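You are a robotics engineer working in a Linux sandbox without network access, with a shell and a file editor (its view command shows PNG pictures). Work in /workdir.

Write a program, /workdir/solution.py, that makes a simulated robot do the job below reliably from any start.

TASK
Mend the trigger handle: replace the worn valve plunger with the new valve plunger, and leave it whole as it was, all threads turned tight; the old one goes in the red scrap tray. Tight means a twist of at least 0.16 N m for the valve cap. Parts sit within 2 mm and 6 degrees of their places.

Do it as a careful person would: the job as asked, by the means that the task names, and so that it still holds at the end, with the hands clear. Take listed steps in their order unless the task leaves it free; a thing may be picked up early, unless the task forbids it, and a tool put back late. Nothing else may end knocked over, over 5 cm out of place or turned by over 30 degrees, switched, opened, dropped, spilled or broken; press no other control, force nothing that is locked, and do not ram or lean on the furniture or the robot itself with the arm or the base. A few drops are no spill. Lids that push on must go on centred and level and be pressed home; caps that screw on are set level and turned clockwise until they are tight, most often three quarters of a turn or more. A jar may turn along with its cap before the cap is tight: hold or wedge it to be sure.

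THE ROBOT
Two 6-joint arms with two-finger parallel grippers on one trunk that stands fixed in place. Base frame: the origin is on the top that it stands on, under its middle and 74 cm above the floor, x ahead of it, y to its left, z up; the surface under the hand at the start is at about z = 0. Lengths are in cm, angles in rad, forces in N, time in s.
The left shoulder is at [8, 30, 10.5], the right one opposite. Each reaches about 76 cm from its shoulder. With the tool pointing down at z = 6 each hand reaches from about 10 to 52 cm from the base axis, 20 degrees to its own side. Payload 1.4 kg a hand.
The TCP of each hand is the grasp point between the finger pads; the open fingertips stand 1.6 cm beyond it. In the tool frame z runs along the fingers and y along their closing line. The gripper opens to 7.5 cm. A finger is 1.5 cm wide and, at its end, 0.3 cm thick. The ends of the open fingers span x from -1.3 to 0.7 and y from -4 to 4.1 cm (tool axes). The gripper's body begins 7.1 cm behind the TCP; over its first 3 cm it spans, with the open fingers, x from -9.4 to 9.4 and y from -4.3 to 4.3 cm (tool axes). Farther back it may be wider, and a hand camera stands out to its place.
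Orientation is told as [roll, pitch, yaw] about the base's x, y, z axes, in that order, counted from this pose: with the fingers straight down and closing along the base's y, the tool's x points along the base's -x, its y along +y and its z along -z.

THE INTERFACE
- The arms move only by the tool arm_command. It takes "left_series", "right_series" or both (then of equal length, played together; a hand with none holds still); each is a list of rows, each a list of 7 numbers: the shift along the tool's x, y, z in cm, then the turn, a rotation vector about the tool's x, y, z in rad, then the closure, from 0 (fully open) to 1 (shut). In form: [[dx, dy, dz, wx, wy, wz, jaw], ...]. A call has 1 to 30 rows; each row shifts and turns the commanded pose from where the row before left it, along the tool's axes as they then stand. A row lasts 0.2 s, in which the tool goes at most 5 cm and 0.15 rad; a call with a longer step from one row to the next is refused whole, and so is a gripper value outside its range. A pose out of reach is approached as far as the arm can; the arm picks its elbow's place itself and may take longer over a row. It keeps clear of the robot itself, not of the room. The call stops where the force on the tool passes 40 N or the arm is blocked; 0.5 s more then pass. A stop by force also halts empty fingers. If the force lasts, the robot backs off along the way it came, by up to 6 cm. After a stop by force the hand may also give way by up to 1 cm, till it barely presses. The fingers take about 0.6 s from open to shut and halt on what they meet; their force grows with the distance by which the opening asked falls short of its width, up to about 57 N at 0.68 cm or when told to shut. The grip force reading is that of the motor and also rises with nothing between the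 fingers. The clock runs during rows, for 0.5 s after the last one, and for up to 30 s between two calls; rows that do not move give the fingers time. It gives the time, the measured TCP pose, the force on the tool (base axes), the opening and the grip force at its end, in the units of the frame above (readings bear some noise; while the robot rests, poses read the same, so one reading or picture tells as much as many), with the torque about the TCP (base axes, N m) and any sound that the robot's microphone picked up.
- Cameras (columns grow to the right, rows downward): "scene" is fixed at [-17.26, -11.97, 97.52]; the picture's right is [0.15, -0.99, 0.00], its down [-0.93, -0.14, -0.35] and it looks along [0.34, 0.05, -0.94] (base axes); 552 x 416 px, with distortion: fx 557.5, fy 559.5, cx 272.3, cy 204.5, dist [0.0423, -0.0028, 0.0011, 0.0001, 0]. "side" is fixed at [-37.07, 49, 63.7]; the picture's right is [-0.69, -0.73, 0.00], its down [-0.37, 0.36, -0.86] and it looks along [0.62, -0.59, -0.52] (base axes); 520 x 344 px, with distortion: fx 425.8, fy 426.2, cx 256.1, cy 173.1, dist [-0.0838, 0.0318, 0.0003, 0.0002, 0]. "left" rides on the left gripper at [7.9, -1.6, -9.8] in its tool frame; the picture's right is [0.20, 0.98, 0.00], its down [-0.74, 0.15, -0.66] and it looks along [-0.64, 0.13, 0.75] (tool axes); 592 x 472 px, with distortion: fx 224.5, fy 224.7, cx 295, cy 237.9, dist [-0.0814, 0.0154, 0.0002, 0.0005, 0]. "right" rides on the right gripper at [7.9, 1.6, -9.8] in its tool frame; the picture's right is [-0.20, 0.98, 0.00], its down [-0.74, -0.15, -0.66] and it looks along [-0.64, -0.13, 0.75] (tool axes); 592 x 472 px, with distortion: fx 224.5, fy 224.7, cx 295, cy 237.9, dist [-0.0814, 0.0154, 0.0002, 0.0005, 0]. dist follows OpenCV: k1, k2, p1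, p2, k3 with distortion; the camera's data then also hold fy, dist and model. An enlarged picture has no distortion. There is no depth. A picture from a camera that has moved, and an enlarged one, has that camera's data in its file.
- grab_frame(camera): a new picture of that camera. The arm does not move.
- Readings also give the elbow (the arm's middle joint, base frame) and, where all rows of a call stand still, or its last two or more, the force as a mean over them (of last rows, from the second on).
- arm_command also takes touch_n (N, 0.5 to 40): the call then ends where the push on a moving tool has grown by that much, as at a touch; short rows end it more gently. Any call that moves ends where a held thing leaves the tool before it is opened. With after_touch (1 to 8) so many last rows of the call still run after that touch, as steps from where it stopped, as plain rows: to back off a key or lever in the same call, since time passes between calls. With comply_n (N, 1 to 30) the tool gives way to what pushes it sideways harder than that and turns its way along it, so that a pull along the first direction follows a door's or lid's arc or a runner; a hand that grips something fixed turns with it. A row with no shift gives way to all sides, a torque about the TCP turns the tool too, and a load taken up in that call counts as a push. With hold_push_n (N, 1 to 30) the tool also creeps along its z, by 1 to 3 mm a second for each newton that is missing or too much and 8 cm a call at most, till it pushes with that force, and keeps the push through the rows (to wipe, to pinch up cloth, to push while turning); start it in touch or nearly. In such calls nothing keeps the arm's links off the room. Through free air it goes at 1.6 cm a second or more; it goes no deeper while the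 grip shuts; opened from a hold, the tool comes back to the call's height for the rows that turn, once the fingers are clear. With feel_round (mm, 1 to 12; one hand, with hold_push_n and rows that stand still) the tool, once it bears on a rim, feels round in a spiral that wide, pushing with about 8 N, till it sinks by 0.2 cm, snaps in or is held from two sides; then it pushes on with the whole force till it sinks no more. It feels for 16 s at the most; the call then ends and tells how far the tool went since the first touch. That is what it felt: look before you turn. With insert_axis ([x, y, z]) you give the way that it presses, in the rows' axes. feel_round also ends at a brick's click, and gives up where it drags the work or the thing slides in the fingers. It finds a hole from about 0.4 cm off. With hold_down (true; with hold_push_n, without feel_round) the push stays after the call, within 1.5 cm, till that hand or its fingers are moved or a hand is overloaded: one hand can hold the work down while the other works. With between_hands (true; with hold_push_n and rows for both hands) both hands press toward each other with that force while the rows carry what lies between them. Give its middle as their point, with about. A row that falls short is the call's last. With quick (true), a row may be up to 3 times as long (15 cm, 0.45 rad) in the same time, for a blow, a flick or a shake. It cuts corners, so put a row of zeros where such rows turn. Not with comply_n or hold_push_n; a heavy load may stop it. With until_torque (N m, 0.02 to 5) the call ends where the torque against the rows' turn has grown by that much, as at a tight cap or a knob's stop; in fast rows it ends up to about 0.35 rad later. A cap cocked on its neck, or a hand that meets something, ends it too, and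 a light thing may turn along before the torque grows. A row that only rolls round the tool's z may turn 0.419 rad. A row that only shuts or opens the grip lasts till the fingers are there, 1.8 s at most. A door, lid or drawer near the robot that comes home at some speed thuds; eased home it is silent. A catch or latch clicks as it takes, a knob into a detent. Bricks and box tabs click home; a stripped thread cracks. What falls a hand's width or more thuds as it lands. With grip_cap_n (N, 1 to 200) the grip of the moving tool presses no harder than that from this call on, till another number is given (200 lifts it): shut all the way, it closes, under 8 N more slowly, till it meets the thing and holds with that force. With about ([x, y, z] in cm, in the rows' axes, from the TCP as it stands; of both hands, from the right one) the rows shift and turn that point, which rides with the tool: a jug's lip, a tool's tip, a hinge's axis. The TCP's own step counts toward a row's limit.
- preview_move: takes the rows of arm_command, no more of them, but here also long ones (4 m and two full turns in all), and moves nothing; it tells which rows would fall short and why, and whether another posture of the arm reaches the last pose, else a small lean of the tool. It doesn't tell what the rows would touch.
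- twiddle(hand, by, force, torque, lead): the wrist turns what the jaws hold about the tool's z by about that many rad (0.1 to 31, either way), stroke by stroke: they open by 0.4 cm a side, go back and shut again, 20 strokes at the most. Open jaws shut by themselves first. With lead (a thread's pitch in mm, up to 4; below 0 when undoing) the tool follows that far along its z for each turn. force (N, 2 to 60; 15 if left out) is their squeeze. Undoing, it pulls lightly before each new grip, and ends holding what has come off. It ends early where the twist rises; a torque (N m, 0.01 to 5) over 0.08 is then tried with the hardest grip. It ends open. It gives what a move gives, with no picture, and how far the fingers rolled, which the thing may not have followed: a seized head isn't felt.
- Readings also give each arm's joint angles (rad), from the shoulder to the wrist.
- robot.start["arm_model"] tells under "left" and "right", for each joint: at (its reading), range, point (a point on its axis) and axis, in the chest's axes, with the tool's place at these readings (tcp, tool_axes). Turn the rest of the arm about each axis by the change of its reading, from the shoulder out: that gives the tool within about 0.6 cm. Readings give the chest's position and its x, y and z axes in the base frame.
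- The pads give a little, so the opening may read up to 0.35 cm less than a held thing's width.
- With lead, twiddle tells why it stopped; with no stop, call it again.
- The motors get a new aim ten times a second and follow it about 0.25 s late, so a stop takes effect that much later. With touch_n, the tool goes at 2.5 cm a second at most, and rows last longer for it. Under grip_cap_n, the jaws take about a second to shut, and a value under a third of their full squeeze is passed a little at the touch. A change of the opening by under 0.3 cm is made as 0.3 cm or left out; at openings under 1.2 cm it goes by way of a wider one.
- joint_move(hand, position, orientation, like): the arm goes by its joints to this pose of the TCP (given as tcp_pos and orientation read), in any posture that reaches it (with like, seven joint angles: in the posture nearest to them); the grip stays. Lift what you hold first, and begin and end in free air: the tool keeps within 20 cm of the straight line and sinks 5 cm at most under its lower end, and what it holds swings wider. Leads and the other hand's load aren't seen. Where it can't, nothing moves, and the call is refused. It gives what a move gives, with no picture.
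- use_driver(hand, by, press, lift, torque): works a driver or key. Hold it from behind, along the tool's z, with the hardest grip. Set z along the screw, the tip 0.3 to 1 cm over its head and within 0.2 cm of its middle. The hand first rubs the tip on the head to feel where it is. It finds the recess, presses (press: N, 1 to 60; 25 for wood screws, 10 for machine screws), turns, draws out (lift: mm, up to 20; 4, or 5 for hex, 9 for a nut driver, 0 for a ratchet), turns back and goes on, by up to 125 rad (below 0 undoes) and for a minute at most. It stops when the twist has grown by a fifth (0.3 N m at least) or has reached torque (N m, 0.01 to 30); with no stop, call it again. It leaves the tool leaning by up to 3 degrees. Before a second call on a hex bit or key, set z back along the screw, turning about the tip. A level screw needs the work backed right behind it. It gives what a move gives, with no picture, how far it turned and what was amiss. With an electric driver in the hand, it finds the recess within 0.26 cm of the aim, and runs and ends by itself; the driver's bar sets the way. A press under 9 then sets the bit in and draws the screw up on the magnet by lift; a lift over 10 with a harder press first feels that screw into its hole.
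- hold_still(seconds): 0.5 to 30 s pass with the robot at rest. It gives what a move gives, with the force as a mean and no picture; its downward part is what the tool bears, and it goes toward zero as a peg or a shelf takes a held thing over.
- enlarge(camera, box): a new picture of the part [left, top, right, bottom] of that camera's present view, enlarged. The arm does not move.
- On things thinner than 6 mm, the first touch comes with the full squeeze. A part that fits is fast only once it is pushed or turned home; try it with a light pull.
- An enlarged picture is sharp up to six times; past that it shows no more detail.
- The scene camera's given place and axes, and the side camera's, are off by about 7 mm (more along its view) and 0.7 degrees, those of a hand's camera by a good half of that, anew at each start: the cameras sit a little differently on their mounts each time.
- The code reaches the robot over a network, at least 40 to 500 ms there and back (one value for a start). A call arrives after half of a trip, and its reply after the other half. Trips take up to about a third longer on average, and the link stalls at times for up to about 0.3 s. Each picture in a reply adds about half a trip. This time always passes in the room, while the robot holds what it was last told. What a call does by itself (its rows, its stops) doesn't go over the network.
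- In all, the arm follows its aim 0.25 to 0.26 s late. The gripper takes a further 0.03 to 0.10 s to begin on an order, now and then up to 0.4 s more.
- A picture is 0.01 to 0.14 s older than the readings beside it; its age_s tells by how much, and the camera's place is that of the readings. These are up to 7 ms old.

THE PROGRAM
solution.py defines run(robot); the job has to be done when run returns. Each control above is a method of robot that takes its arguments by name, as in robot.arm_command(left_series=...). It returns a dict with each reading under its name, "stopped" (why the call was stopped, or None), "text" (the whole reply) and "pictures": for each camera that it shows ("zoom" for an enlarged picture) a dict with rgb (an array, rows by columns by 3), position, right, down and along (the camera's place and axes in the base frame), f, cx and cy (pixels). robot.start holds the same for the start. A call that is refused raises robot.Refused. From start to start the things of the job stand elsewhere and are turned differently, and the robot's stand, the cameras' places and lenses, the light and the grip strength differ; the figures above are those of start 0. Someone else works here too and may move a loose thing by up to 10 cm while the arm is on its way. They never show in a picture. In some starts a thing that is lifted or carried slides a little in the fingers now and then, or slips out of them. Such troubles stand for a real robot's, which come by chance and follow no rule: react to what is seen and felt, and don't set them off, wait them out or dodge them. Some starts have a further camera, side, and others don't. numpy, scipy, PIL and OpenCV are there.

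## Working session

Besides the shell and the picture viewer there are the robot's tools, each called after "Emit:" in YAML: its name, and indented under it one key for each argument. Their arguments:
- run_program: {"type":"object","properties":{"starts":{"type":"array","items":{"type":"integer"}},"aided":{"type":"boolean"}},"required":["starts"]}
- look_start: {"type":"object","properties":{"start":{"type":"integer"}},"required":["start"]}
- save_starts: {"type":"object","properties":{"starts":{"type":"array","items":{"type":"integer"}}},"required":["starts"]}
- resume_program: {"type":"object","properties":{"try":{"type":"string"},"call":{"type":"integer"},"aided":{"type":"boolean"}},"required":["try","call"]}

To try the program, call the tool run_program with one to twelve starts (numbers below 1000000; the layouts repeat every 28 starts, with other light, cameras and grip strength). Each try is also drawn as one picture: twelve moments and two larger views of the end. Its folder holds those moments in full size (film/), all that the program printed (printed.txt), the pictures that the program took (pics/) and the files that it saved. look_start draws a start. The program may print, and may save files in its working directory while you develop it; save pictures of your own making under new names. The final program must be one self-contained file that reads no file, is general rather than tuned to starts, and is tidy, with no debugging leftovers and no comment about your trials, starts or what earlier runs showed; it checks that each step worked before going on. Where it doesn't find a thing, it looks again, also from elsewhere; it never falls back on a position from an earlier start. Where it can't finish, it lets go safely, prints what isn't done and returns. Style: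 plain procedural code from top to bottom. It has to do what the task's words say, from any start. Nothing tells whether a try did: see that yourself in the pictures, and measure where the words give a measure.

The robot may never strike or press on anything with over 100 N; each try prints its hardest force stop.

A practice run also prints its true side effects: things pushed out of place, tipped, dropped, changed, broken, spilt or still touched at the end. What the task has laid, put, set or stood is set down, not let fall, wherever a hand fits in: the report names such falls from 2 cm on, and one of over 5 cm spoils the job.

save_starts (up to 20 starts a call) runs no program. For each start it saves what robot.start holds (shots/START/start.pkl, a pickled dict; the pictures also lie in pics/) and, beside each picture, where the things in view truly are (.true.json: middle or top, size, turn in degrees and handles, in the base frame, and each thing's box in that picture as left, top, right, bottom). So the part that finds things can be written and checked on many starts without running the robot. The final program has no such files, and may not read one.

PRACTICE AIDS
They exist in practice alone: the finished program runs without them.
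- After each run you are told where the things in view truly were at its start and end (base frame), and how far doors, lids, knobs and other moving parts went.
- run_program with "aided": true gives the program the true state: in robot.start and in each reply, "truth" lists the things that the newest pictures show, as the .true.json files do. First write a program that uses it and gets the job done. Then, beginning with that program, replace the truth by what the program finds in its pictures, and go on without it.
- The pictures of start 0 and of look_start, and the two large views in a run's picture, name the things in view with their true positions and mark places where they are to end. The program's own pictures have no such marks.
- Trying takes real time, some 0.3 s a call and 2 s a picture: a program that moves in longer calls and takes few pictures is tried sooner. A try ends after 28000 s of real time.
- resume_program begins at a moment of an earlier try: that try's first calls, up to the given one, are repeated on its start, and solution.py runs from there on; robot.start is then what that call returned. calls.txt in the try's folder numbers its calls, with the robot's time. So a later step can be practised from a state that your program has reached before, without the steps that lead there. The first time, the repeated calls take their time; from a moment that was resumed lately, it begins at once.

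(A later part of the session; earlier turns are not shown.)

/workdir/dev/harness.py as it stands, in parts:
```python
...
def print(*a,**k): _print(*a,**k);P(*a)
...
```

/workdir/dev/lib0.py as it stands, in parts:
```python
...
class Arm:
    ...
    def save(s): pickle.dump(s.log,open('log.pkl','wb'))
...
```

Emit:
run_program:
  starts: [3191,3220,3249,3278,3307,3336,3365,3394,3423,3452]
  aided: false

```text
start 3191: the program ran to its end; ended at 543 s after 302 calls; force stops 0; side effects: none; picture: runs/053_start3191/film.png
truly, at the start (base frame, cm): new valve plunger middle [22.1, 19.6, 2.3], turned 115.0 degrees; valve cap middle [14.5, 20.0, 7.6], turned -90.0 degrees; red scrap tray top [10.7, 51.4, 0.4], turned -83.0 degrees; plain trigger housing middle [46.9, -30.9, 2.3], turned -91.0 degrees; returns bench stock tray middle [50.0, -31.0, 2.3], turned -89.0 degrees; plain trigger housing middle [53.1, -30.8, 2.3], turned -86.0 degrees; leaflet middle [46.4, 17.5, 13.3], turned -84.0 degrees; red scrap tray middle [10.7, 51.4, 1.5], turned -83.0 degrees; spares board middle [12.0, -3.5, 0.8], turned -90.0 degrees
truly, at the end (base frame, cm): new valve plunger middle [14.5, 20.0, 6.3], turned 98.0 degrees; valve spring middle [14.5, 20.1, 7.5], turned -89.0 degrees; valve cap middle [14.5, 20.0, 7.6], turned -52.0 degrees; worn valve plunger middle [10.3, 53.3, 2.7], turned 39.0 degrees; red scrap tray top [10.7, 51.4, 0.4], turned -83.0 degrees; plain trigger housing middle [46.9, -30.9, 2.3], turned -91.0 degrees; returns bench stock tray middle [50.0, -31.0, 2.3], turned -89.0 degrees; plain trigger housing middle [53.1, -30.8, 2.3], turned -86.0 degrees; spares board middle [12.0, -3.5, 0.8], turned -90.0 degrees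; leaflet middle [46.4, 17.5, 13.3], turned -84.0 degrees; red scrap tray middle [10.7, 51.4, 1.5], turned -83.0 degrees

start 3220: the program ran to its end; ended at 579 s after 345 calls; force stops 0; side effects: none; picture: runs/053_start3220/film.png
truly, at the start (base frame, cm): new valve plunger middle [22.5, -24.8, 2.3], turned 138.0 degrees; valve cap middle [14.5, -20.0, 7.6], turned -90.0 degrees; red scrap tray top [17.3, 8.9, 0.4], turned -115.0 degrees; leaflet middle [40.9, -11.7, 13.3], turned -81.0 degrees; spares board middle [12.0, -43.5, 0.8], turned -90.0 degrees; red scrap tray middle [17.3, 8.9, 1.5], turned -115.0 degrees
truly, at the end (base frame, cm): new valve plunger middle [14.5, -20.0, 6.3], turned -169.0 degrees; valve spring middle [14.6, -20.0, 7.5], turned -100.0 degrees; valve cap middle [14.5, -20.0, 7.6], turned -21.0 degrees; worn valve plunger middle [17.4, 8.6, 2.7], turned -99.0 degrees; red scrap tray top [17.3, 8.9, 0.4], turned -115.0 degrees; spares board middle [12.0, -43.5, 0.8], turned -90.0 degrees; leaflet middle [40.9, -11.7, 13.3], turned -81.0 degrees; red scrap tray middle [17.3, 8.9, 1.5], turned -115.0 degrees
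Picking up again: the worn plunger slipped out of the fingers.

start 3249: the program ran to its end; ended at 623 s after 380 calls; force stops 0; side effects: none; picture: runs/053_start3249/film.png
truly, at the start (base frame, cm): new valve plunger middle [12.5, -49.5, 2.3], turned 132.0 degrees; valve cap middle [14.5, -20.0, 7.6], turned -90.0 degrees; red scrap tray top [22.0, 1.4, 0.4], turned -54.0 degrees; leaflet middle [47.9, -20.7, 13.3], turned -90.0 degrees; red scrap tray middle [22.0, 1.4, 1.5], turned -54.0 degrees; spares board middle [12.0, -44.7, 0.8], turned -68.0 degrees
truly, at the end (base frame, cm): new valve plunger middle [14.5, -20.0, 6.3], turned -149.0 degrees; valve spring middle [14.5, -20.0, 7.5], turned 153.0 degrees; valve cap middle [14.5, -20.0, 7.6], turned -58.0 degrees; worn valve plunger middle [22.4, 1.1, 2.7], turned -76.0 degrees; red scrap tray top [22.0, 1.4, 0.4], turned -54.0 degrees; red scrap tray middle [22.0, 1.4, 1.5], turned -54.0 degrees; spares board middle [12.0, -44.7, 0.8], turned -68.0 degrees; leaflet middle [47.9, -20.7, 13.3], turned -90.0 degrees

start 3278: the program ran to its end; ended at 586 s after 317 calls; force stops 0; side effects: none; picture: runs/053_start3278/film.png
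truly, at the start (base frame, cm): new valve plunger middle [15.2, 3.3, 2.3], turned -116.0 degrees; valve cap middle [14.5, 20.0, 7.6], turned -90.0 degrees; red scrap tray top [16.5, 47.9, 0.4], turned -104.0 degrees; plain trigger housing middle [46.9, -30.9, 2.3], turned -91.0 degrees; red scrap tray middle [16.5, 47.9, 1.5], turned -104.0 degrees; returns bench stock tray middle [50.0, -31.0, 2.3], turned -89.0 degrees; plain trigger housing middle [53.1, -30.8, 2.3], turned -86.0 degrees; leaflet middle [36.4, 27.1, 13.3], turned -85.0 degrees; spares board middle [12.0, -3.5, 0.8], turned -90.0 degrees
truly, at the end (base frame, cm): new valve plunger middle [14.5, 20.0, 6.3], turned -83.0 degrees; valve spring middle [14.5, 20.0, 7.5], turned -103.0 degrees; valve cap middle [14.5, 20.0, 7.6], turned -58.0 degrees; worn valve plunger middle [17.9, 47.4, 2.7], turned 2.0 degrees; red scrap tray top [16.5, 47.9, 0.4], turned -104.0 degrees; plain trigger housing middle [46.9, -30.9, 2.3], turned -91.0 degrees; returns bench stock tray middle [50.0, -31.0, 2.3], turned -89.0 degrees; plain trigger housing middle [53.1, -30.8, 2.3], turned -86.0 degrees; leaflet middle [36.4, 27.1, 13.3], turned -85.0 degrees; spares board middle [12.0, -3.5, 0.8], turned -90.0 degrees; red scrap tray middle [16.5, 47.9, 1.5], turned -104.0 degrees

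start 3307: the program ran to its end; ended at 579 s after 315 calls; force stops 0; side effects: none; picture: runs/053_start3307/film.png
truly, at the start (base frame, cm): new valve plunger middle [21.2, 13.1, 2.3], turned 76.0 degrees; valve cap middle [14.5, 20.0, 7.6], turned -90.0 degrees; red scrap tray top [13.1, 49.6, 0.4], turned -93.0 degrees; plain trigger housing middle [46.9, -30.9, 2.3], turned -91.0 degrees; leaflet middle [39.3, 29.5, 13.3], turned -97.0 degrees; returns bench stock tray middle [50.0, -31.0, 2.3], turned -89.0 degrees; plain trigger housing middle [53.1, -30.8, 2.3], turned -86.0 degrees; red scrap tray middle [13.1, 49.6, 1.5], turned -93.0 degrees; spares board middle [12.0, -3.5, 0.8], turned -90.0 degrees
truly, at the end (base frame, cm): new valve plunger middle [14.5, 20.0, 6.3], turned 108.0 degrees; valve spring middle [14.4, 20.0, 7.5], turned -91.0 degrees; valve cap middle [14.5, 20.0, 7.6], turned -34.0 degrees; worn valve plunger middle [14.0, 50.0, 2.7], turned 18.0 degrees; red scrap tray top [13.1, 49.6, 0.4], turned -93.0 degrees; plain trigger housing middle [46.9, -30.9, 2.3], turned -91.0 degrees; returns bench stock tray middle [50.0, -31.0, 2.3], turned -89.0 degrees; plain trigger housing middle [53.1, -30.8, 2.3], turned -86.0 degrees; leaflet middle [39.3, 29.5, 13.3], turned -97.0 degrees; spares board middle [12.0, -3.5, 0.8], turned -90.0 degrees; red scrap tray middle [13.1, 49.6, 1.5], turned -93.0 degrees

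start 3336: the program ran to its end; ended at 603 s after 299 calls; force stops 0; side effects: none; picture: runs/053_start3336/film.png
truly, at the start (base frame, cm): new valve plunger middle [22.1, -27.9, 2.3], turned 24.0 degrees; valve cap middle [14.5, -20.0, 7.6], turned -90.0 degrees; red scrap tray top [16.4, 9.9, 0.4], turned -121.0 degrees; leaflet middle [41.2, -26.1, 13.3], turned -74.0 degrees; spares board middle [12.0, -43.5, 0.8], turned -90.0 degrees; red scrap tray middle [16.4, 9.9, 1.5], turned -121.0 degrees
truly, at the end (base frame, cm): new valve plunger middle [14.5, -20.0, 6.3], turned 101.0 degrees; valve spring middle [14.5, -20.1, 7.5], turned -89.0 degrees; valve cap middle [14.5, -20.0, 7.6], turned -48.0 degrees; worn valve plunger middle [16.0, 9.7, 2.7], turned -120.0 degrees; red scrap tray top [16.4, 9.9, 0.4], turned -121.0 degrees; leaflet middle [41.2, -26.1, 13.3], turned -74.0 degrees; spares board middle [12.0, -43.5, 0.8], turned -90.0 degrees; red scrap tray middle [16.4, 9.9, 1.5], turned -121.0 degrees

start 3365: the program ran to its end; ended at 572 s after 315 calls; force stops 0; side effects: none; picture: runs/053_start3365/film.png
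truly, at the start (base frame, cm): new valve plunger middle [6.5, 3.6, 2.3], turned 17.0 degrees; valve cap middle [14.5, 20.0, 7.6], turned -90.0 degrees; red scrap tray top [9.2, 50.2, 0.4], turned -125.0 degrees; plain trigger housing middle [46.9, -30.9, 2.3], turned -91.0 degrees; leaflet middle [39.4, 33.0, 13.3], turned -75.0 degrees; returns bench stock tray middle [50.0, -31.0, 2.3], turned -89.0 degrees; plain trigger housing middle [53.1, -30.8, 2.3], turned -86.0 degrees; spares board middle [12.0, -3.5, 0.8], turned -90.0 degrees; red scrap tray middle [9.2, 50.2, 1.5], turned -125.0 degrees
truly, at the end (base frame, cm): new valve plunger middle [14.5, 20.0, 6.3], turned -125.0 degrees; valve spring middle [14.4, 20.0, 7.5], turned -93.0 degrees; valve cap middle [14.5, 20.0, 7.6], turned -43.0 degrees; worn valve plunger middle [8.7, 50.2, 2.7], turned 30.0 degrees; red scrap tray top [9.2, 50.2, 0.4], turned -125.0 degrees; plain trigger housing middle [46.9, -30.9, 2.3], turned -91.0 degrees; returns bench stock tray middle [50.0, -31.0, 2.3], turned -89.0 degrees; plain trigger housing middle [53.1, -30.8, 2.3], turned -86.0 degrees; spares board middle [12.0, -3.5, 0.8], turned -90.0 degrees; leaflet middle [39.4, 33.0, 13.3], turned -75.0 degrees; red scrap tray middle [9.2, 50.2, 1.5], turned -125.0 degrees

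start 3394: the program ran to its end; ended at 563 s after 304 calls; force stops 0; side effects: none; picture: runs/053_start3394/film.png
truly, at the start (base frame, cm): new valve plunger middle [15.1, -6.6, 2.3], turned 76.0 degrees; valve cap middle [14.5, 10.0, 7.6], turned -90.0 degrees; red scrap tray top [19.7, 36.3, 0.4], turned -85.0 degrees; plain trigger housing middle [46.9, -40.9, 2.3], turned -91.0 degrees; returns bench stock tray middle [50.0, -41.0, 2.3], turned -89.0 degrees; plain trigger housing middle [53.1, -40.8, 2.3], turned -86.0 degrees; red scrap tray middle [19.7, 36.3, 1.5], turned -85.0 degrees; leaflet middle [39.0, 4.3, 13.3], turned -83.0 degrees; spares board middle [12.0, -13.5, 0.8], turned -90.0 degrees
truly, at the end (base frame, cm): new valve plunger middle [14.5, 10.0, 6.3], turned 61.0 degrees; valve spring middle [14.5, 10.1, 7.5], turned -83.0 degrees; valve cap middle [14.5, 10.0, 7.6], turned -48.0 degrees; worn valve plunger middle [19.8, 36.5, 2.7], turned 50.0 degrees; red scrap tray top [19.7, 36.3, 0.4], turned -85.0 degrees; plain trigger housing middle [46.9, -40.9, 2.3], turned -91.0 degrees; returns bench stock tray middle [50.0, -41.0, 2.3], turned -89.0 degrees; plain trigger housing middle [53.1, -40.8, 2.3], turned -86.0 degrees; leaflet middle [39.0, 4.3, 13.3], turned -83.0 degrees; spares board middle [12.0, -13.5, 0.8], turned -90.0 degrees; red scrap tray middle [19.7, 36.3, 1.5], turned -85.0 degrees

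start 3423: the program ran to its end; ended at 855 s after 452 calls; force stops 0; side effects: none; picture: runs/053_start3423/film.png
truly, at the start (base frame, cm): new valve plunger middle [16.8, 0.3, 2.3], turned 95.0 degrees; valve cap middle [39.2, -24.4, 7.6], turned 135.0 degrees; red scrap tray top [58.3, -47.6, 0.4], turned 108.0 degrees; leaflet middle [25.2, -53.6, 13.3], turned 140.0 degrees; red scrap tray middle [58.3, -47.6, 1.5], turned 108.0 degrees; spares board middle [24.4, -6.0, 0.8], turned 135.0 degrees
truly, at the end (base frame, cm): new valve plunger middle [39.2, -24.4, 6.3], turned 18.0 degrees; valve spring middle [39.2, -24.4, 7.5], turned -111.0 degrees; valve cap middle [39.2, -24.4, 7.6], turned 174.0 degrees; worn valve plunger middle [56.9, -48.6, 2.7], turned 126.0 degrees; red scrap tray top [58.3, -47.6, 0.4], turned 108.0 degrees; spares board middle [24.4, -6.0, 0.8], turned 135.0 degrees; leaflet middle [25.2, -53.6, 13.3], turned 140.0 degrees; red scrap tray middle [58.3, -47.6, 1.5], turned 108.0 degrees
Picking up again: the new plunger slipped out of the fingers.

start 3452: the program ran to its end; ended at 558 s after 305 calls; force stops 0; side effects: none; picture: runs/053_start3452/film.png
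truly, at the start (base frame, cm): new valve plunger middle [25.8, 12.8, 2.3], turned -11.0 degrees; valve cap middle [14.5, 20.0, 7.6], turned -90.0 degrees; plain trigger housing middle [46.9, -30.9, 2.3], turned -91.0 degrees; leaflet middle [41.6, 22.4, 13.3], turned -92.0 degrees; returns bench stock tray middle [50.0, -31.0, 2.3], turned -89.0 degrees; plain trigger housing middle [53.1, -30.8, 2.3], turned -86.0 degrees; red scrap tray middle [12.7, 47.8, 1.5], turned -60.0 degrees; spares board middle [12.0, -3.5, 0.8], turned -90.0 degrees
truly, at the end (base frame, cm): new valve plunger middle [14.5, 20.0, 6.3], turned 29.0 degrees; valve spring middle [14.5, 20.1, 7.5], turned -103.0 degrees; valve cap middle [14.5, 20.0, 7.6], turned -36.0 degrees; worn valve plunger middle [13.1, 48.2, 2.7], turned 26.0 degrees; red scrap tray top [12.7, 47.8, 0.4], turned -60.0 degrees; plain trigger housing middle [46.9, -30.9, 2.3], turned -91.0 degrees; returns bench stock tray middle [50.0, -31.0, 2.3], turned -89.0 degrees; plain trigger housing middle [53.1, -30.8, 2.3], turned -86.0 degrees; leaflet middle [41.6, 22.4, 13.3], turned -92.0 degrees; spares board middle [12.0, -3.5, 0.8], turned -90.0 degrees; red scrap tray middle [12.7, 47.8, 1.5], turned -60.0 degrees
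```

Emit:
run_program:
  starts: [3481,3510,3539,3568,3597,3626,3655,3684,3713,3742]
  aided: false

```text
start 3481: the program ran to its end; ended at 557 s after 309 calls; force stops 0; side effects: none; picture: runs/054_start3481/film.png
truly, at the start (base frame, cm): new valve plunger middle [6.0, -12.6, 2.3], turned 30.0 degrees; valve cap middle [14.5, -20.0, 7.6], turned -90.0 degrees; red scrap tray top [22.6, 8.2, 0.4], turned -120.0 degrees; spares board middle [12.0, -43.5, 0.8], turned -90.0 degrees; leaflet middle [35.3, -28.4, 13.3], turned -71.0 degrees; red scrap tray middle [22.6, 8.2, 1.5], turned -120.0 degrees; plain trigger housing middle [46.9, -70.9, 2.3], turned -91.0 degrees; returns bench stock tray middle [50.0, -71.0, 2.3], turned -89.0 degrees; plain trigger housing middle [53.1, -70.8, 2.3], turned -86.0 degrees
truly, at the end (base frame, cm): new valve plunger middle [14.5, -20.0, 6.3], turned 45.0 degrees; valve spring middle [14.5, -20.0, 7.5], turned -108.0 degrees; valve cap middle [14.5, -20.0, 7.6], turned -51.0 degrees; worn valve plunger middle [22.4, 7.6, 2.7], turned -96.0 degrees; red scrap tray top [22.6, 8.2, 0.4], turned -120.0 degrees; leaflet middle [35.3, -28.4, 13.3], turned -71.0 degrees; spares board middle [12.0, -43.5, 0.8], turned -90.0 degrees; red scrap tray middle [22.6, 8.2, 1.5], turned -120.0 degrees

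start 3510: the program ran to its end; ended at 638 s after 309 calls; force stops 0; side effects: none; picture: runs/054_start3510/film.png
truly, at the start (base frame, cm): new valve plunger middle [9.9, -55.8, 2.3], turned 176.0 degrees; valve cap middle [14.5, -20.0, 7.6], turned -90.0 degrees; red scrap tray top [20.5, 12.1, 0.4], turned -97.0 degrees; leaflet middle [47.8, -26.3, 13.3], turned -89.0 degrees; red scrap tray middle [20.5, 12.1, 1.5], turned -97.0 degrees
truly, at the end (base frame, cm): new valve plunger middle [14.5, -20.0, 6.3], turned -64.0 degrees; valve spring middle [14.5, -20.0, 7.5], turned -113.0 degrees; valve cap middle [14.5, -20.0, 7.6], turned -60.0 degrees; worn valve plunger middle [20.2, 11.9, 2.7], turned -116.0 degrees; red scrap tray top [20.5, 12.1, 0.4], turned -97.0 degrees; spares board middle [12.0, -43.5, 0.8], turned -90.0 degrees; red scrap tray middle [20.5, 12.1, 1.5], turned -97.0 degrees; leaflet middle [47.8, -26.3, 13.3], turned -89.0 degrees
Picking up again: the worn plunger slipped out of the fingers.

start 3539: the program ran to its end; ended at 540 s after 299 calls; force stops 0; side effects: none; picture: runs/054_start3539/film.png
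truly, at the start (base frame, cm): new valve plunger middle [21.5, 17.9, 2.3], turned 180.0 degrees; valve cap middle [14.5, 20.0, 7.6], turned -90.0 degrees; red scrap tray top [10.8, 52.5, 0.4], turned -92.0 degrees; leaflet middle [40.4, 21.4, 13.3], turned -81.0 degrees; plain trigger housing middle [46.9, -30.9, 2.3], turned -91.0 degrees; returns bench stock tray middle [50.0, -31.0, 2.3], turned -89.0 degrees; plain trigger housing middle [53.1, -30.8, 2.3], turned -86.0 degrees; spares board middle [12.0, -3.5, 0.8], turned -90.0 degrees; red scrap tray middle [10.8, 52.5, 1.5], turned -92.0 degrees
truly, at the end (base frame, cm): new valve plunger middle [14.5, 20.0, 6.3], turned 179.0 degrees; valve spring middle [14.4, 20.0, 7.5], turned -92.0 degrees; valve cap middle [14.5, 20.0, 7.6], turned -44.0 degrees; worn valve plunger middle [10.9, 53.1, 2.7], turned 27.0 degrees; red scrap tray top [10.8, 52.5, 0.4], turned -92.0 degrees; plain trigger housing middle [46.9, -30.9, 2.3], turned -91.0 degrees; returns bench stock tray middle [50.0, -31.0, 2.3], turned -89.0 degrees; plain trigger housing middle [53.1, -30.8, 2.3], turned -86.0 degrees; leaflet middle [40.4, 21.4, 13.3], turned -81.0 degrees; spares board middle [12.0, -3.5, 0.8], turned -90.0 degrees; red scrap tray middle [10.8, 52.5, 1.5], turned -92.0 degrees

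start 3568: the program ran to its end; ended at 1095 s after 548 calls; force stops 0; side effects: none; picture: runs/054_start3568/film.png
truly, at the start (base frame, cm): new valve plunger middle [8.0, -12.4, 2.3], turned 45.0 degrees; valve cap middle [39.2, -24.4, 7.6], turned 135.0 degrees; red scrap tray top [67.5, -37.4, 0.4], turned 108.0 degrees; leaflet middle [30.1, -47.6, 13.3], turned 122.0 degrees; spares board middle [24.4, -6.0, 0.8], turned 135.0 degrees; red scrap tray middle [67.5, -37.4, 1.5], turned 108.0 degrees
truly, at the end (base frame, cm): new valve plunger middle [39.3, -24.4, 6.3], turned -91.0 degrees; valve spring middle [39.2, -24.4, 7.5], turned -158.0 degrees; valve cap middle [39.2, -24.4, 7.6], turned 57.0 degrees; worn valve plunger middle [63.1, -34.1, 1.1], turned 50.0 degrees; red scrap tray top [67.5, -37.4, 0.4], turned 108.0 degrees; leaflet middle [30.5, -48.0, 13.3], turned 122.0 degrees; spares board middle [24.4, -6.0, 0.8], turned 135.0 degrees; red scrap tray middle [67.5, -37.4, 1.5], turned 108.0 degrees

start 3597: the program ran to its end; ended at 580 s after 313 calls; force stops 0; side effects: none; picture: runs/054_start3597/film.png
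truly, at the start (base frame, cm): new valve plunger middle [45.1, -22.8, 2.3], turned -139.0 degrees; valve cap middle [39.2, -24.4, 7.6], turned 135.0 degrees; red scrap tray top [60.5, -31.2, 0.4], turned 98.0 degrees; red scrap tray middle [60.5, -31.2, 1.5], turned 98.0 degrees; leaflet middle [24.3, -55.1, 13.3], turned 140.0 degrees; spares board middle [24.4, -6.0, 0.8], turned 135.0 degrees
truly, at the end (base frame, cm): new valve plunger middle [39.3, -24.4, 6.3], turned -163.0 degrees; valve spring middle [39.2, -24.4, 7.5], turned 121.0 degrees; valve cap middle [39.2, -24.4, 7.6], turned 172.0 degrees; worn valve plunger middle [58.9, -32.4, 2.7], turned 147.0 degrees; red scrap tray top [60.5, -31.2, 0.4], turned 98.0 degrees; red scrap tray middle [60.5, -31.2, 1.5], turned 98.0 degrees; spares board middle [24.4, -6.0, 0.8], turned 135.0 degrees; leaflet middle [24.3, -55.1, 13.3], turned 140.0 degrees

start 3626: the program ran to its end; ended at 561 s after 324 calls; force stops 0; side effects: none; picture: runs/054_start3626/film.png
truly, at the start (base frame, cm): new valve plunger middle [19.2, 15.5, 2.3], turned 128.0 degrees; valve cap middle [14.5, 20.0, 7.6], turned -90.0 degrees; red scrap tray top [10.6, 48.9, 0.4], turned -61.0 degrees; plain trigger housing middle [46.9, -30.9, 2.3], turned -91.0 degrees; returns bench stock tray middle [50.0, -31.0, 2.3], turned -89.0 degrees; plain trigger housing middle [53.1, -30.8, 2.3], turned -86.0 degrees; leaflet middle [46.1, 21.7, 13.3], turned -73.0 degrees; red scrap tray middle [10.6, 48.9, 1.5], turned -61.0 degrees; spares board middle [12.0, -3.5, 0.8], turned -90.0 degrees
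truly, at the end (base frame, cm): new valve plunger middle [14.5, 20.0, 6.3], turned 77.0 degrees; valve spring middle [14.5, 20.0, 7.5], turned -38.0 degrees; valve cap middle [14.5, 20.0, 7.6], turned -37.0 degrees; worn valve plunger middle [10.1, 49.0, 2.7], turned 37.0 degrees; red scrap tray top [10.6, 48.9, 0.4], turned -61.0 degrees; plain trigger housing middle [46.9, -30.9, 2.3], turned -91.0 degrees; returns bench stock tray middle [50.0, -31.0, 2.3], turned -89.0 degrees; plain trigger housing middle [53.1, -30.8, 2.3], turned -86.0 degrees; spares board middle [12.0, -3.5, 0.8], turned -90.0 degrees; leaflet middle [46.1, 21.7, 13.3], turned -73.0 degrees; red scrap tray middle [10.6, 48.9, 1.5], turned -61.0 degrees

start 3655: the program ran to its end; ended at 593 s after 315 calls; force stops 0; side effects: none; picture: runs/054_start3655/film.png
truly, at the start (base frame, cm): new valve plunger middle [19.4, -4.0, 2.3], turned -94.0 degrees; valve cap middle [14.5, 20.0, 7.6], turned -90.0 degrees; red scrap tray top [6.4, 49.6, 0.4], turned -97.0 degrees; plain trigger housing middle [46.9, -30.9, 2.3], turned -91.0 degrees; leaflet middle [42.3, 24.3, 13.3], turned -93.0 degrees; returns bench stock tray middle [50.0, -31.0, 2.3], turned -89.0 degrees; plain trigger housing middle [53.1, -30.8, 2.3], turned -86.0 degrees; red scrap tray middle [6.4, 49.6, 1.5], turned -97.0 degrees; spares board middle [12.0, -3.5, 0.8], turned -90.0 degrees
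truly, at the end (base frame, cm): new valve plunger middle [14.5, 20.0, 6.3], turned -65.0 degrees; valve spring middle [14.5, 19.9, 7.5], turned -106.0 degrees; valve cap middle [14.5, 20.0, 7.6], turned -40.0 degrees; worn valve plunger middle [5.5, 49.8, 2.7], turned 51.0 degrees; red scrap tray top [6.4, 49.6, 0.4], turned -97.0 degrees; plain trigger housing middle [46.9, -30.9, 2.3], turned -91.0 degrees; returns bench stock tray middle [50.0, -31.0, 2.3], turned -89.0 degrees; plain trigger housing middle [53.1, -30.8, 2.3], turned -86.0 degrees; spares board middle [12.0, -3.5, 0.8], turned -90.0 degrees; leaflet middle [42.3, 24.3, 13.3], turned -93.0 degrees; red scrap tray middle [6.4, 49.6, 1.5], turned -97.0 degrees

start 3684: the program ran to its end; ended at 540 s after 297 calls; force stops 0; side effects: none; picture: runs/054_start3684/film.png
truly, at the start (base frame, cm): new valve plunger middle [11.8, -18.4, 2.3], turned -46.0 degrees; valve cap middle [39.2, -24.4, 7.6], turned 135.0 degrees; red scrap tray top [60.5, -32.8, 0.4], turned 129.0 degrees; leaflet middle [30.6, -49.6, 13.3], turned 128.0 degrees; red scrap tray middle [60.5, -32.8, 1.5], turned 129.0 degrees; spares board middle [24.4, -6.0, 0.8], turned 135.0 degrees
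truly, at the end (base frame, cm): new valve plunger middle [39.3, -24.4, 6.3], turned 16.0 degrees; valve spring middle [39.3, -24.4, 7.5], turned 136.0 degrees; valve cap middle [39.2, -24.4, 7.6], turned -140.0 degrees; worn valve plunger middle [58.3, -30.9, 1.1], turned 41.0 degrees; red scrap tray top [60.5, -32.8, 0.4], turned 129.0 degrees; leaflet middle [30.6, -49.6, 13.3], turned 128.0 degrees; red scrap tray middle [60.5, -32.8, 1.5], turned 129.0 degrees; spares board middle [24.4, -6.0, 0.8], turned 135.0 degrees

start 3713: the program ran to its end; ended at 574 s after 305 calls; force stops 0; side effects: none; picture: runs/054_start3713/film.png
truly, at the start (base frame, cm): new valve plunger middle [11.7, 3.7, 2.3], turned 92.0 degrees; valve cap middle [14.5, 20.0, 7.6], turned -90.0 degrees; red scrap tray top [17.4, 53.0, 0.4], turned -112.0 degrees; plain trigger housing middle [46.9, -30.9, 2.3], turned -91.0 degrees; returns bench stock tray middle [50.0, -31.0, 2.3], turned -89.0 degrees; plain trigger housing middle [53.1, -30.8, 2.3], turned -86.0 degrees; leaflet middle [46.7, 23.6, 13.3], turned -71.0 degrees; red scrap tray middle [17.4, 53.0, 1.5], turned -112.0 degrees; spares board middle [12.0, -3.5, 0.8], turned -90.0 degrees
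truly, at the end (base frame, cm): new valve plunger middle [14.5, 20.0, 6.3], turned 97.0 degrees; valve spring middle [14.5, 20.0, 7.5], turned -64.0 degrees; valve cap middle [14.5, 20.0, 7.6], turned -43.0 degrees; worn valve plunger middle [17.7, 52.5, 2.7], turned 11.0 degrees; red scrap tray top [17.4, 53.0, 0.4], turned -112.0 degrees; plain trigger housing middle [46.9, -30.9, 2.3], turned -91.0 degrees; returns bench stock tray middle [50.0, -31.0, 2.3], turned -89.0 degrees; plain trigger housing middle [53.1, -30.8, 2.3], turned -86.0 degrees; spares board middle [12.0, -3.5, 0.8], turned -90.0 degrees; leaflet middle [46.7, 23.6, 13.3], turned -71.0 degrees; red scrap tray middle [17.4, 53.0, 1.5], turned -112.0 degrees

start 3742: the program ran to its end; ended at 535 s after 326 calls; force stops 0; side effects: none; picture: runs/054_start3742/film.png
truly, at the start (base frame, cm): new valve plunger middle [52.1, 31.3, 2.3], turned -6.0 degrees; valve cap middle [39.2, 24.4, 7.6], turned 45.0 degrees; red scrap tray top [38.4, 4.0, 0.4], turned 59.0 degrees; spares board middle [57.6, 39.2, 0.8], turned 45.0 degrees; leaflet middle [27.3, 52.6, 13.3], turned 30.0 degrees; red scrap tray middle [38.4, 4.0, 1.5], turned 59.0 degrees
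truly, at the end (base frame, cm): new valve plunger middle [39.2, 24.4, 6.2], turned 64.0 degrees; valve spring middle [39.2, 24.4, 7.5], turned 35.0 degrees; valve cap middle [39.2, 24.4, 7.6], turned 90.0 degrees; worn valve plunger middle [37.0, 5.3, 2.7], turned 16.0 degrees; red scrap tray top [38.4, 4.0, 0.4], turned 59.0 degrees; red scrap tray middle [38.4, 4.0, 1.5], turned 59.0 degrees; spares board middle [57.6, 39.2, 0.8], turned 45.0 degrees; leaflet middle [27.3, 52.6, 13.3], turned 30.0 degrees
```

```bash
cd /workdir && for d in runs/054_*; do python - "$d" <<'EOF'
import sys
rows=[l.split() for l in open(sys.argv[1]+'/calls.txt') if l[0].isdigit()]
t=[float(r[1]) for r in rows]
print(sys.argv[1][9:], ' '.join(f"{rows[i][0]}:{t[i]-t[i-1]:.1f}" for i in range(len(rows)-13,len(rows))))
EOF
done; grep -n "def let_go" -A16 solution.py; grep -n "def relax" -A16 solution.py; python - <<'EOF'
rows=[l.split() for l in open('/workdir/runs/054_start3568/calls.txt') if l[0].isdigit()]
print([(r[0],r[1],r[3]) for r in rows if r[3]!='arm_command'])
t=[float(r[1]) for r in rows]
print([(rows[i][0], round(t[i]), round(t[i]-t[i-1],1)) for i in range(1,len(t)) if t[i]-t[i-1]>4.5 and rows[i][3]=='arm_command'])
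EOF
```

```text
start3481 297:1.5 298:1.8 299:1.2 300:0.7 301:0.9 302:1.1 303:0.8 304:0.7 305:1.0 306:1.1 307:2.0 308:0.9 309:2.0
start3510 297:1.1 298:1.1 299:1.6 300:1.1 301:1.2 302:1.5 303:1.0 304:1.1 305:1.3 306:1.5 307:2.3 308:1.3 309:2.2
start3539 287:1.1 288:1.0 289:1.6 290:1.7 291:1.2 292:1.2 293:0.9 294:0.8 295:1.0 296:1.2 297:2.1 298:1.0 299:2.1
start3568 536:2.1 537:1.5 538:1.6 539:1.1 540:1.1 541:1.6 542:1.1 543:1.1 544:1.4 545:1.6 546:2.3 547:1.4 548:2.3
start3597 301:1.8 302:1.9 303:1.4 304:0.9 305:1.0 306:1.3 307:1.0 308:0.9 309:1.1 310:1.4 311:2.1 312:1.2 313:2.2
start3626 312:1.6 313:1.9 314:1.2 315:0.8 316:0.8 317:1.2 318:0.9 319:0.8 320:1.0 321:1.3 322:2.0 323:1.0 324:2.1
start3655 303:1.7 304:2.0 305:1.3 306:0.9 307:1.0 308:1.3 309:0.9 310:1.0 311:1.1 312:1.3 313:2.1 314:1.2 315:2.1
start3684 285:1.3 286:1.8 287:1.3 288:0.9 289:0.9 290:1.2 291:0.9 292:0.9 293:1.0 294:1.3 295:2.1 296:1.0 297:2.1
start3713 293:1.5 294:2.0 295:1.4 296:0.9 297:1.0 298:1.3 299:1.0 300:1.0 301:1.1 302:1.4 303:2.1 304:1.2 305:2.1
start3742 314:1.6 315:1.8 316:1.1 317:0.8 318:0.7 319:1.2 320:0.8 321:0.8 322:1.0 323:1.2 324:1.9 325:1.0 326:1.9
1473:def let_go(job, lift):
1474-    """Open the fingers without a jerk, and rise."""
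1475-    arm = job.arm
1476-    relax(job)
1477-    width, arm.held = arm.gap, None
1478-    set_jaw(job, width + 2)
1479-    rise(job, carry(tool_now(arm), [0, 0, 1.6])[2] + lift)
1480-
1481-
1482-def crowded(job, spot):
1483-    """Whether the hand's camera shows anything but the bench round a spot."""
1484-    view = look(job)
1485-    view.robot = cv2.erode(view.robot, np.ones((21, 21)))
1486-    keep(job, [view])
1487-    row, column, seen = laid_flat(view, 0)
1488-    near = seen & (np.linalg.norm(BENCH - spot, axis=-1) < 3)
1489-    return (colour_maps(view)[row, column, GREEN][near] < 0.2).sum() * CELL ** 2 > 1.0
697:def relax(job):
698-    """Take the push off the joints without moving them."""
699-    send(job, [job.arm.angles + job.arm.band.mean(0)])
700-
701-
702-# ---------------------------------------------------------------- fitting a thing's edges to a picture
703-
704-SEAM = 0.95     # the height of the dark line round the cap
705-RINGS = (0.39, 0.77, 0.745), (1.38, 1.76, 0.745), (3.63, 4.14, 0.46)        # a plunger's rings: low, high, radius
706-
707-# Mixes of red, green and blue that are higher inside an edge than outside it.
708-PALE, DIM, BRIGHT, RUSTY, GOLDEN, BLUISH, UNGREEN = range(7)
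709-MIXES = np.array([[1, -0.6, 1], [-0.6, -0.6, -0.6], [0.6, 0.6, 0.6], [1.2, -1, -0.4], [0.8, 0.3, -1.1],
710-                  [-0.5, -0.7, 1.2], [1.4, -1.9, 0.5]], np.float32)
711-
712-
713-def line_edge(start, end, outward, count, mix):
[('2', '6.1', 'grab_frame'), ('4', '9.6', 'grab_frame'), ('6', '16.2', 'grab_frame'), ('8', '19.6', 'grab_frame'), ('10', '23.7', 'grab_frame'), ('12', '27.5', 'grab_frame'), ('14', '30.5', 'grab_frame'), ('16', '36.1', 'enlarge'), ('168', '326.0', 'enlarge'), ('170', '333.8', 'grab_frame'), ('171', '334.5', 'enlarge'), ('179', '348.2', 'enlarge'), ('191', '371.0', 'enlarge'), ('193', '380.2', 'grab_frame'), ('194', '380.9', 'enlarge'), ('202', '396.5', 'enlarge'), ('214', '421.3', 'enlarge'), ('217', '428.8', 'grab_frame'), ('218', '429.4', 'grab_frame'), ('219', '430.0', 'grab_frame'), ('229', '446.8', 'grab_frame'), ('230', '447.5', 'grab_frame'), ('231', '448.1', 'grab_frame'), ('235', '459.3', 'enlarge'), ('237', '462.9', 'enlarge'), ('241', '471.6', 'enlarge'), ('243', '478.9', 'enlarge'), ('269', '519.4', 'enlarge'), ('271', '525.1', 'enlarge'), ('272', '526.9', 'grab_frame'), ('273', '527.6', 'enlarge'), ('276', '543.1', 'enlarge'), ('286', '572.4', 'grab_frame'), ('289', '577.8', 'joint_move'), ('291', '580.3', 'joint_move'), ('297', '589.8', 'enlarge'), ('298', '591.7', 'grab_frame'), ('299', '592.4', 'enlarge'), ('302', '603.1', 'enlarge'), ('304', '610.2', 'joint_move'), ('306', '612.9', 'joint_move'), ('308', '615.6', 'joint_move'), ('310', '618.4', 'joint_move'), ('313', '622.8', 'grab_frame'), ('314', '623.5', 'enlarge'), ('317', '632.6', 'enlarge'), ('326', '657.8', 'grab_frame'), ('336', '677.9', 'enlarge'), ('337', '679.6', 'grab_frame'), ('338', '680.3', 'enlarge'), ('341', '691.1', 'enlarge'), ('351', '717.5', 'grab_frame'),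 ('354', '723.1', 'joint_move'), ('356', '725.7', 'joint_move'), ('363', '740.1', 'enlarge'), ('373', '764.0', 'enlarge'), ('375', '769.7', 'enlarge'), ('376', '771.8', 'enlarge'), ('379', '777.5', 'joint_move'), ('400', '809.3', 'enlarge'), ('402', '813.1', 'enlarge'), ('406', '822.2', 'enlarge'), ('408', '828.1', 'enlarge')]
[('5', 16, 6.2), ('15', 36, 5.2), ('169', 333, 7.4), ('192', 380, 8.8), ('195', 386, 5.2), ('204', 405, 4.6), ('216', 428, 5.1), ('233', 457, 7.6), ('242', 478, 6.9), ('268', 519, 5.6), ('270', 525, 5.3), ('274', 536, 8.1), ('275', 543, 7.0), ('277', 550, 6.9), ('285', 572, 8.6), ('300', 600, 8.0), ('303', 609, 5.9), ('315', 631, 7.1), ('318', 639, 6.0), ('325', 657, 6.2), ('335', 677, 5.2), ('339', 687, 6.8), ('342', 697, 6.0), ('350', 717, 6.5), ('362', 740, 5.3), ('365', 749, 5.8), ('374', 769, 5.3), ('407', 828, 5.5)]
```

View /workdir/runs/054_start3568/film.png

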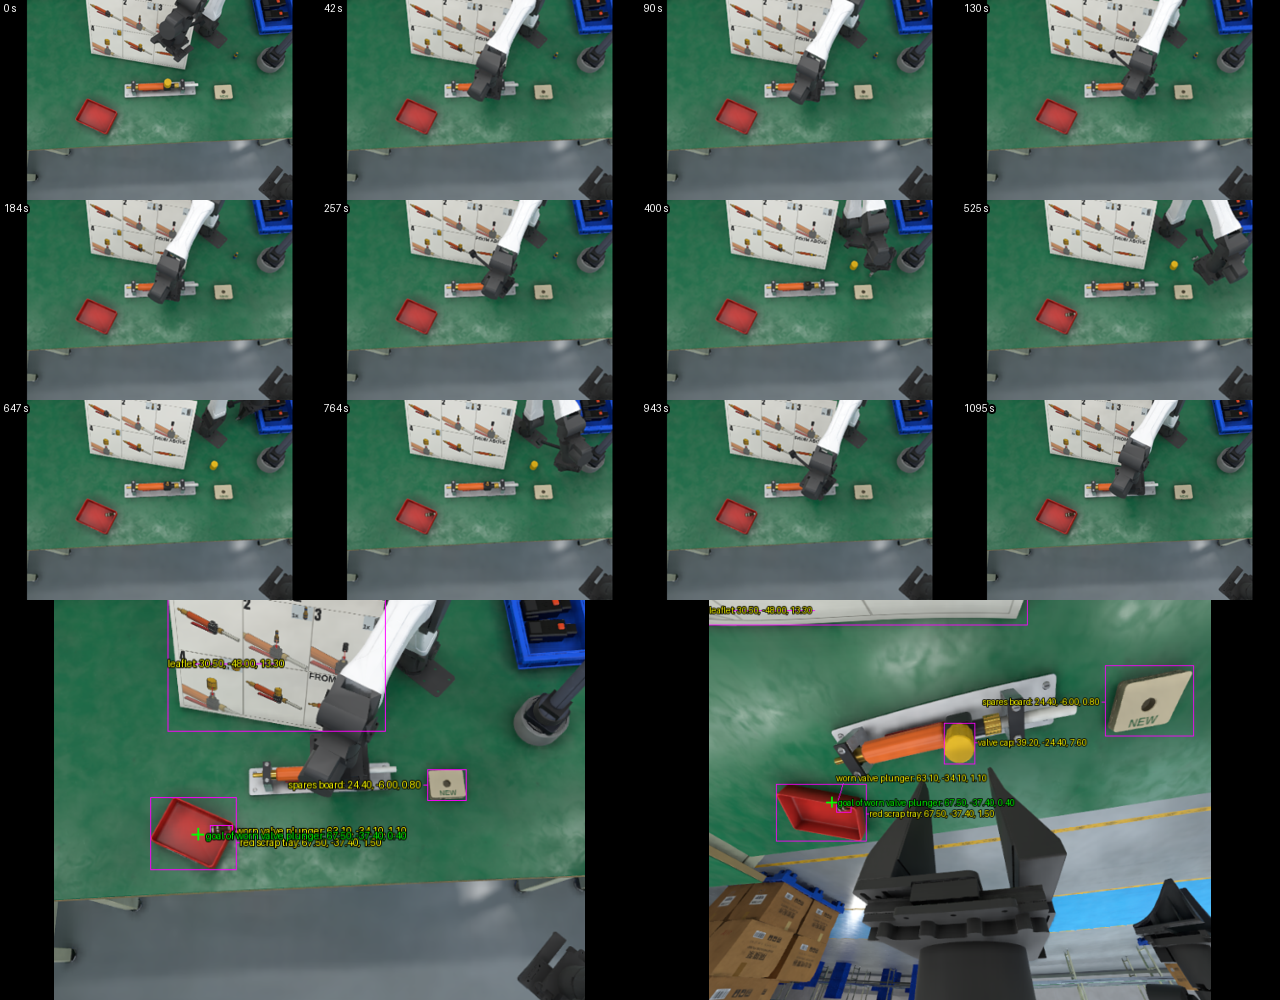

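```bash
cd /workdir && ls runs/054_start3568/pics | grep -v json | tr '\n' ' '; python - <<'EOF'
import glob, re
from PIL import Image, ImageDraw
fs=sorted(f for f in glob.glob('/workdir/runs/054_start3568/pics/*.png') if 'zoom' in f)
print(len(fs))
sel=fs[11:27]
W,H=320,260
im=Image.new('RGB',(W*4,H*4))
for i,f in enumerate(sel):
    p=Image.open(f).convert('RGB'); p.thumbnail((W,H)); im.paste(p,((i%4)*W,(i//4)*H))
    ImageDraw.Draw(im).text(((i%4)*W+3,(i//4)*H+3),f.split('/')[-1],fill=(255,255,0))
im.save('/workdir/dev/m3568.png')
EOF
```

```text
000_left.png 000_right.png 000_scene.png 000_side.png 003_right.png 005_right.png 008_right.png 010_right.png 013_right.png 015_right.png 018_right.png 021_zoom.png 204_zoom.png 206_right.png 207_zoom.png 216_zoom.png 229_zoom.png 232_right.png 233_zoom.png 241_zoom.png 254_zoom.png 258_right.png 259_scene.png 260_side.png 270_right.png 271_scene.png 272_side.png 276_zoom.png 278_zoom.png 283_zoom.png 285_zoom.png 312_zoom.png 315_zoom.png 316_right.png 317_zoom.png 320_zoom.png 331_right.png 343_zoom.png 344_right.png 345_zoom.png 348_zoom.png 360_right.png 361_zoom.png 364_zoom.png 374_right.png 384_zoom.png 385_right.png 386_zoom.png 390_zoom.png 400_right.png 413_zoom.png 424_zoom.png 426_zoom.png 427_zoom.png 452_zoom.png 454_zoom.png 458_zoom.png 460_zoom.png 32
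```

View /workdir/dev/m3568.png

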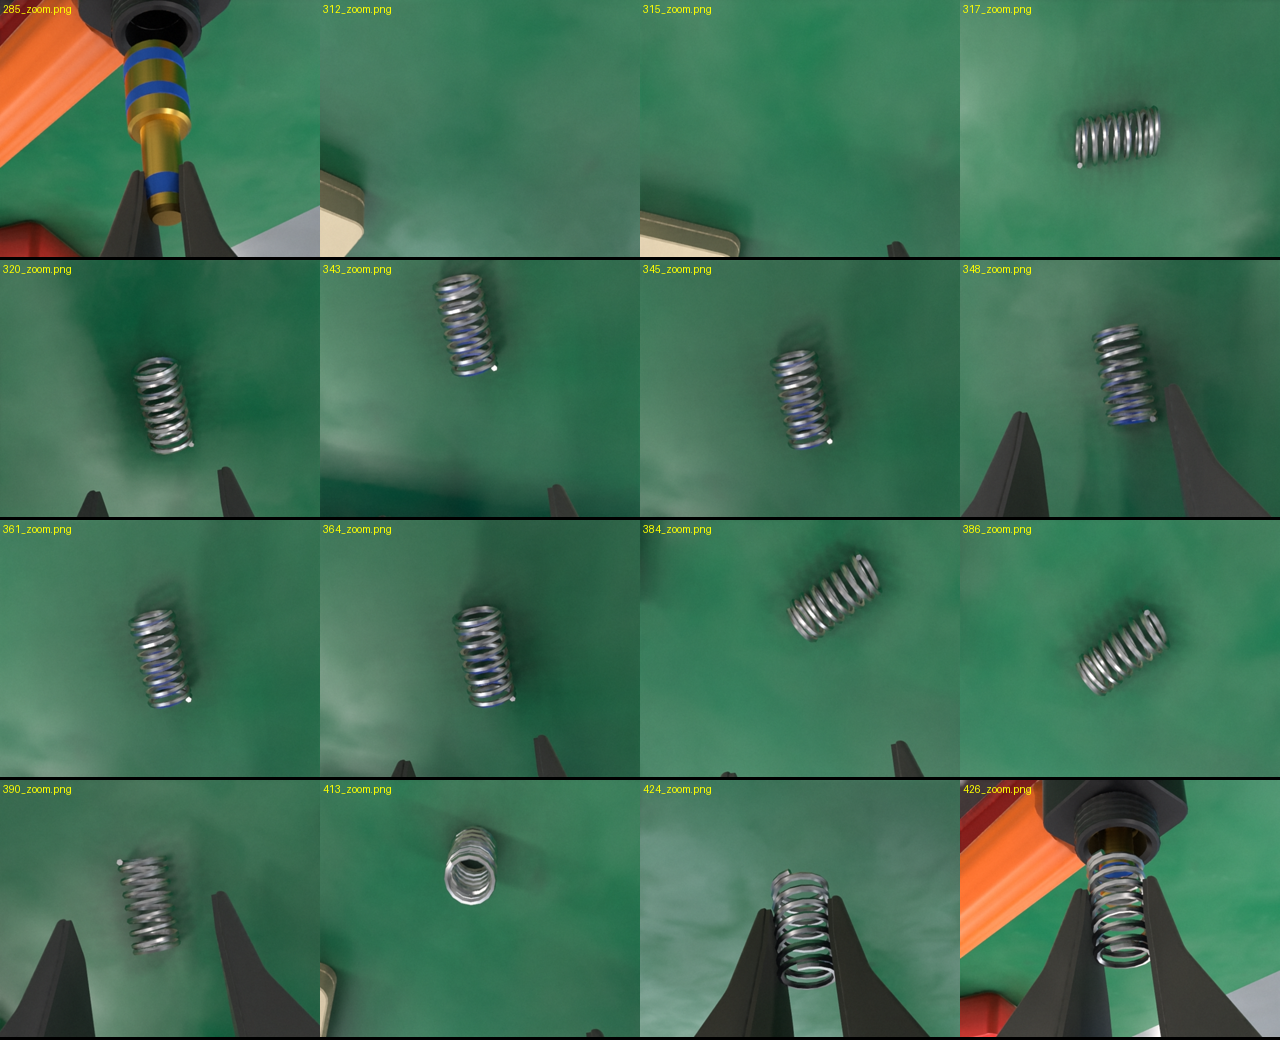

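```bash
cd /workdir && python - <<'EOF'
from PIL import Image, ImageDraw
names=['229_zoom','232_right','233_zoom','241_zoom','258_right','259_scene','270_right','271_scene','276_zoom','278_zoom','316_right','331_right']
W,H=400,320
im=Image.new('RGB',(W*4,H*3))
for i,n in enumerate(names):
    p=Image.open(f'/workdir/runs/054_start3568/pics/{n}.png').convert('RGB'); p.thumbnail((W,H)); im.paste(p,((i%4)*W,(i//4)*H))
    ImageDraw.Draw(im).text(((i%4)*W+3,(i//4)*H+3),n,fill=(255,255,0))
im.save('/workdir/dev/m3568b.png')
EOF
cat > solution.py <<'EOF'
import numpy as np
def run(robot):
    hand = min(("left", "right"), key=lambda h: robot.start[h + "_finger_gap"])
    def go(roll, jaw):
        return robot.arm_command(**{hand + "_series": [[0, 0, 0, 0, 0, roll, jaw]]})[hand + "_torque"][2]
    held = np.mean([go(0, 1) for _ in range(6)])
    go(0, 0.36); go(0.06, 0.36)
    free = np.mean([go(roll, 0.36) for roll in (0.05, 0, 0, 0.05, 0, 0)])
    print("gap %.2f held %.2f, wrist alone %.2f, on the cap %.2f" % (robot.start[hand + "_finger_gap"], held, free, held - free))
EOF
```

```text
(no output)
```

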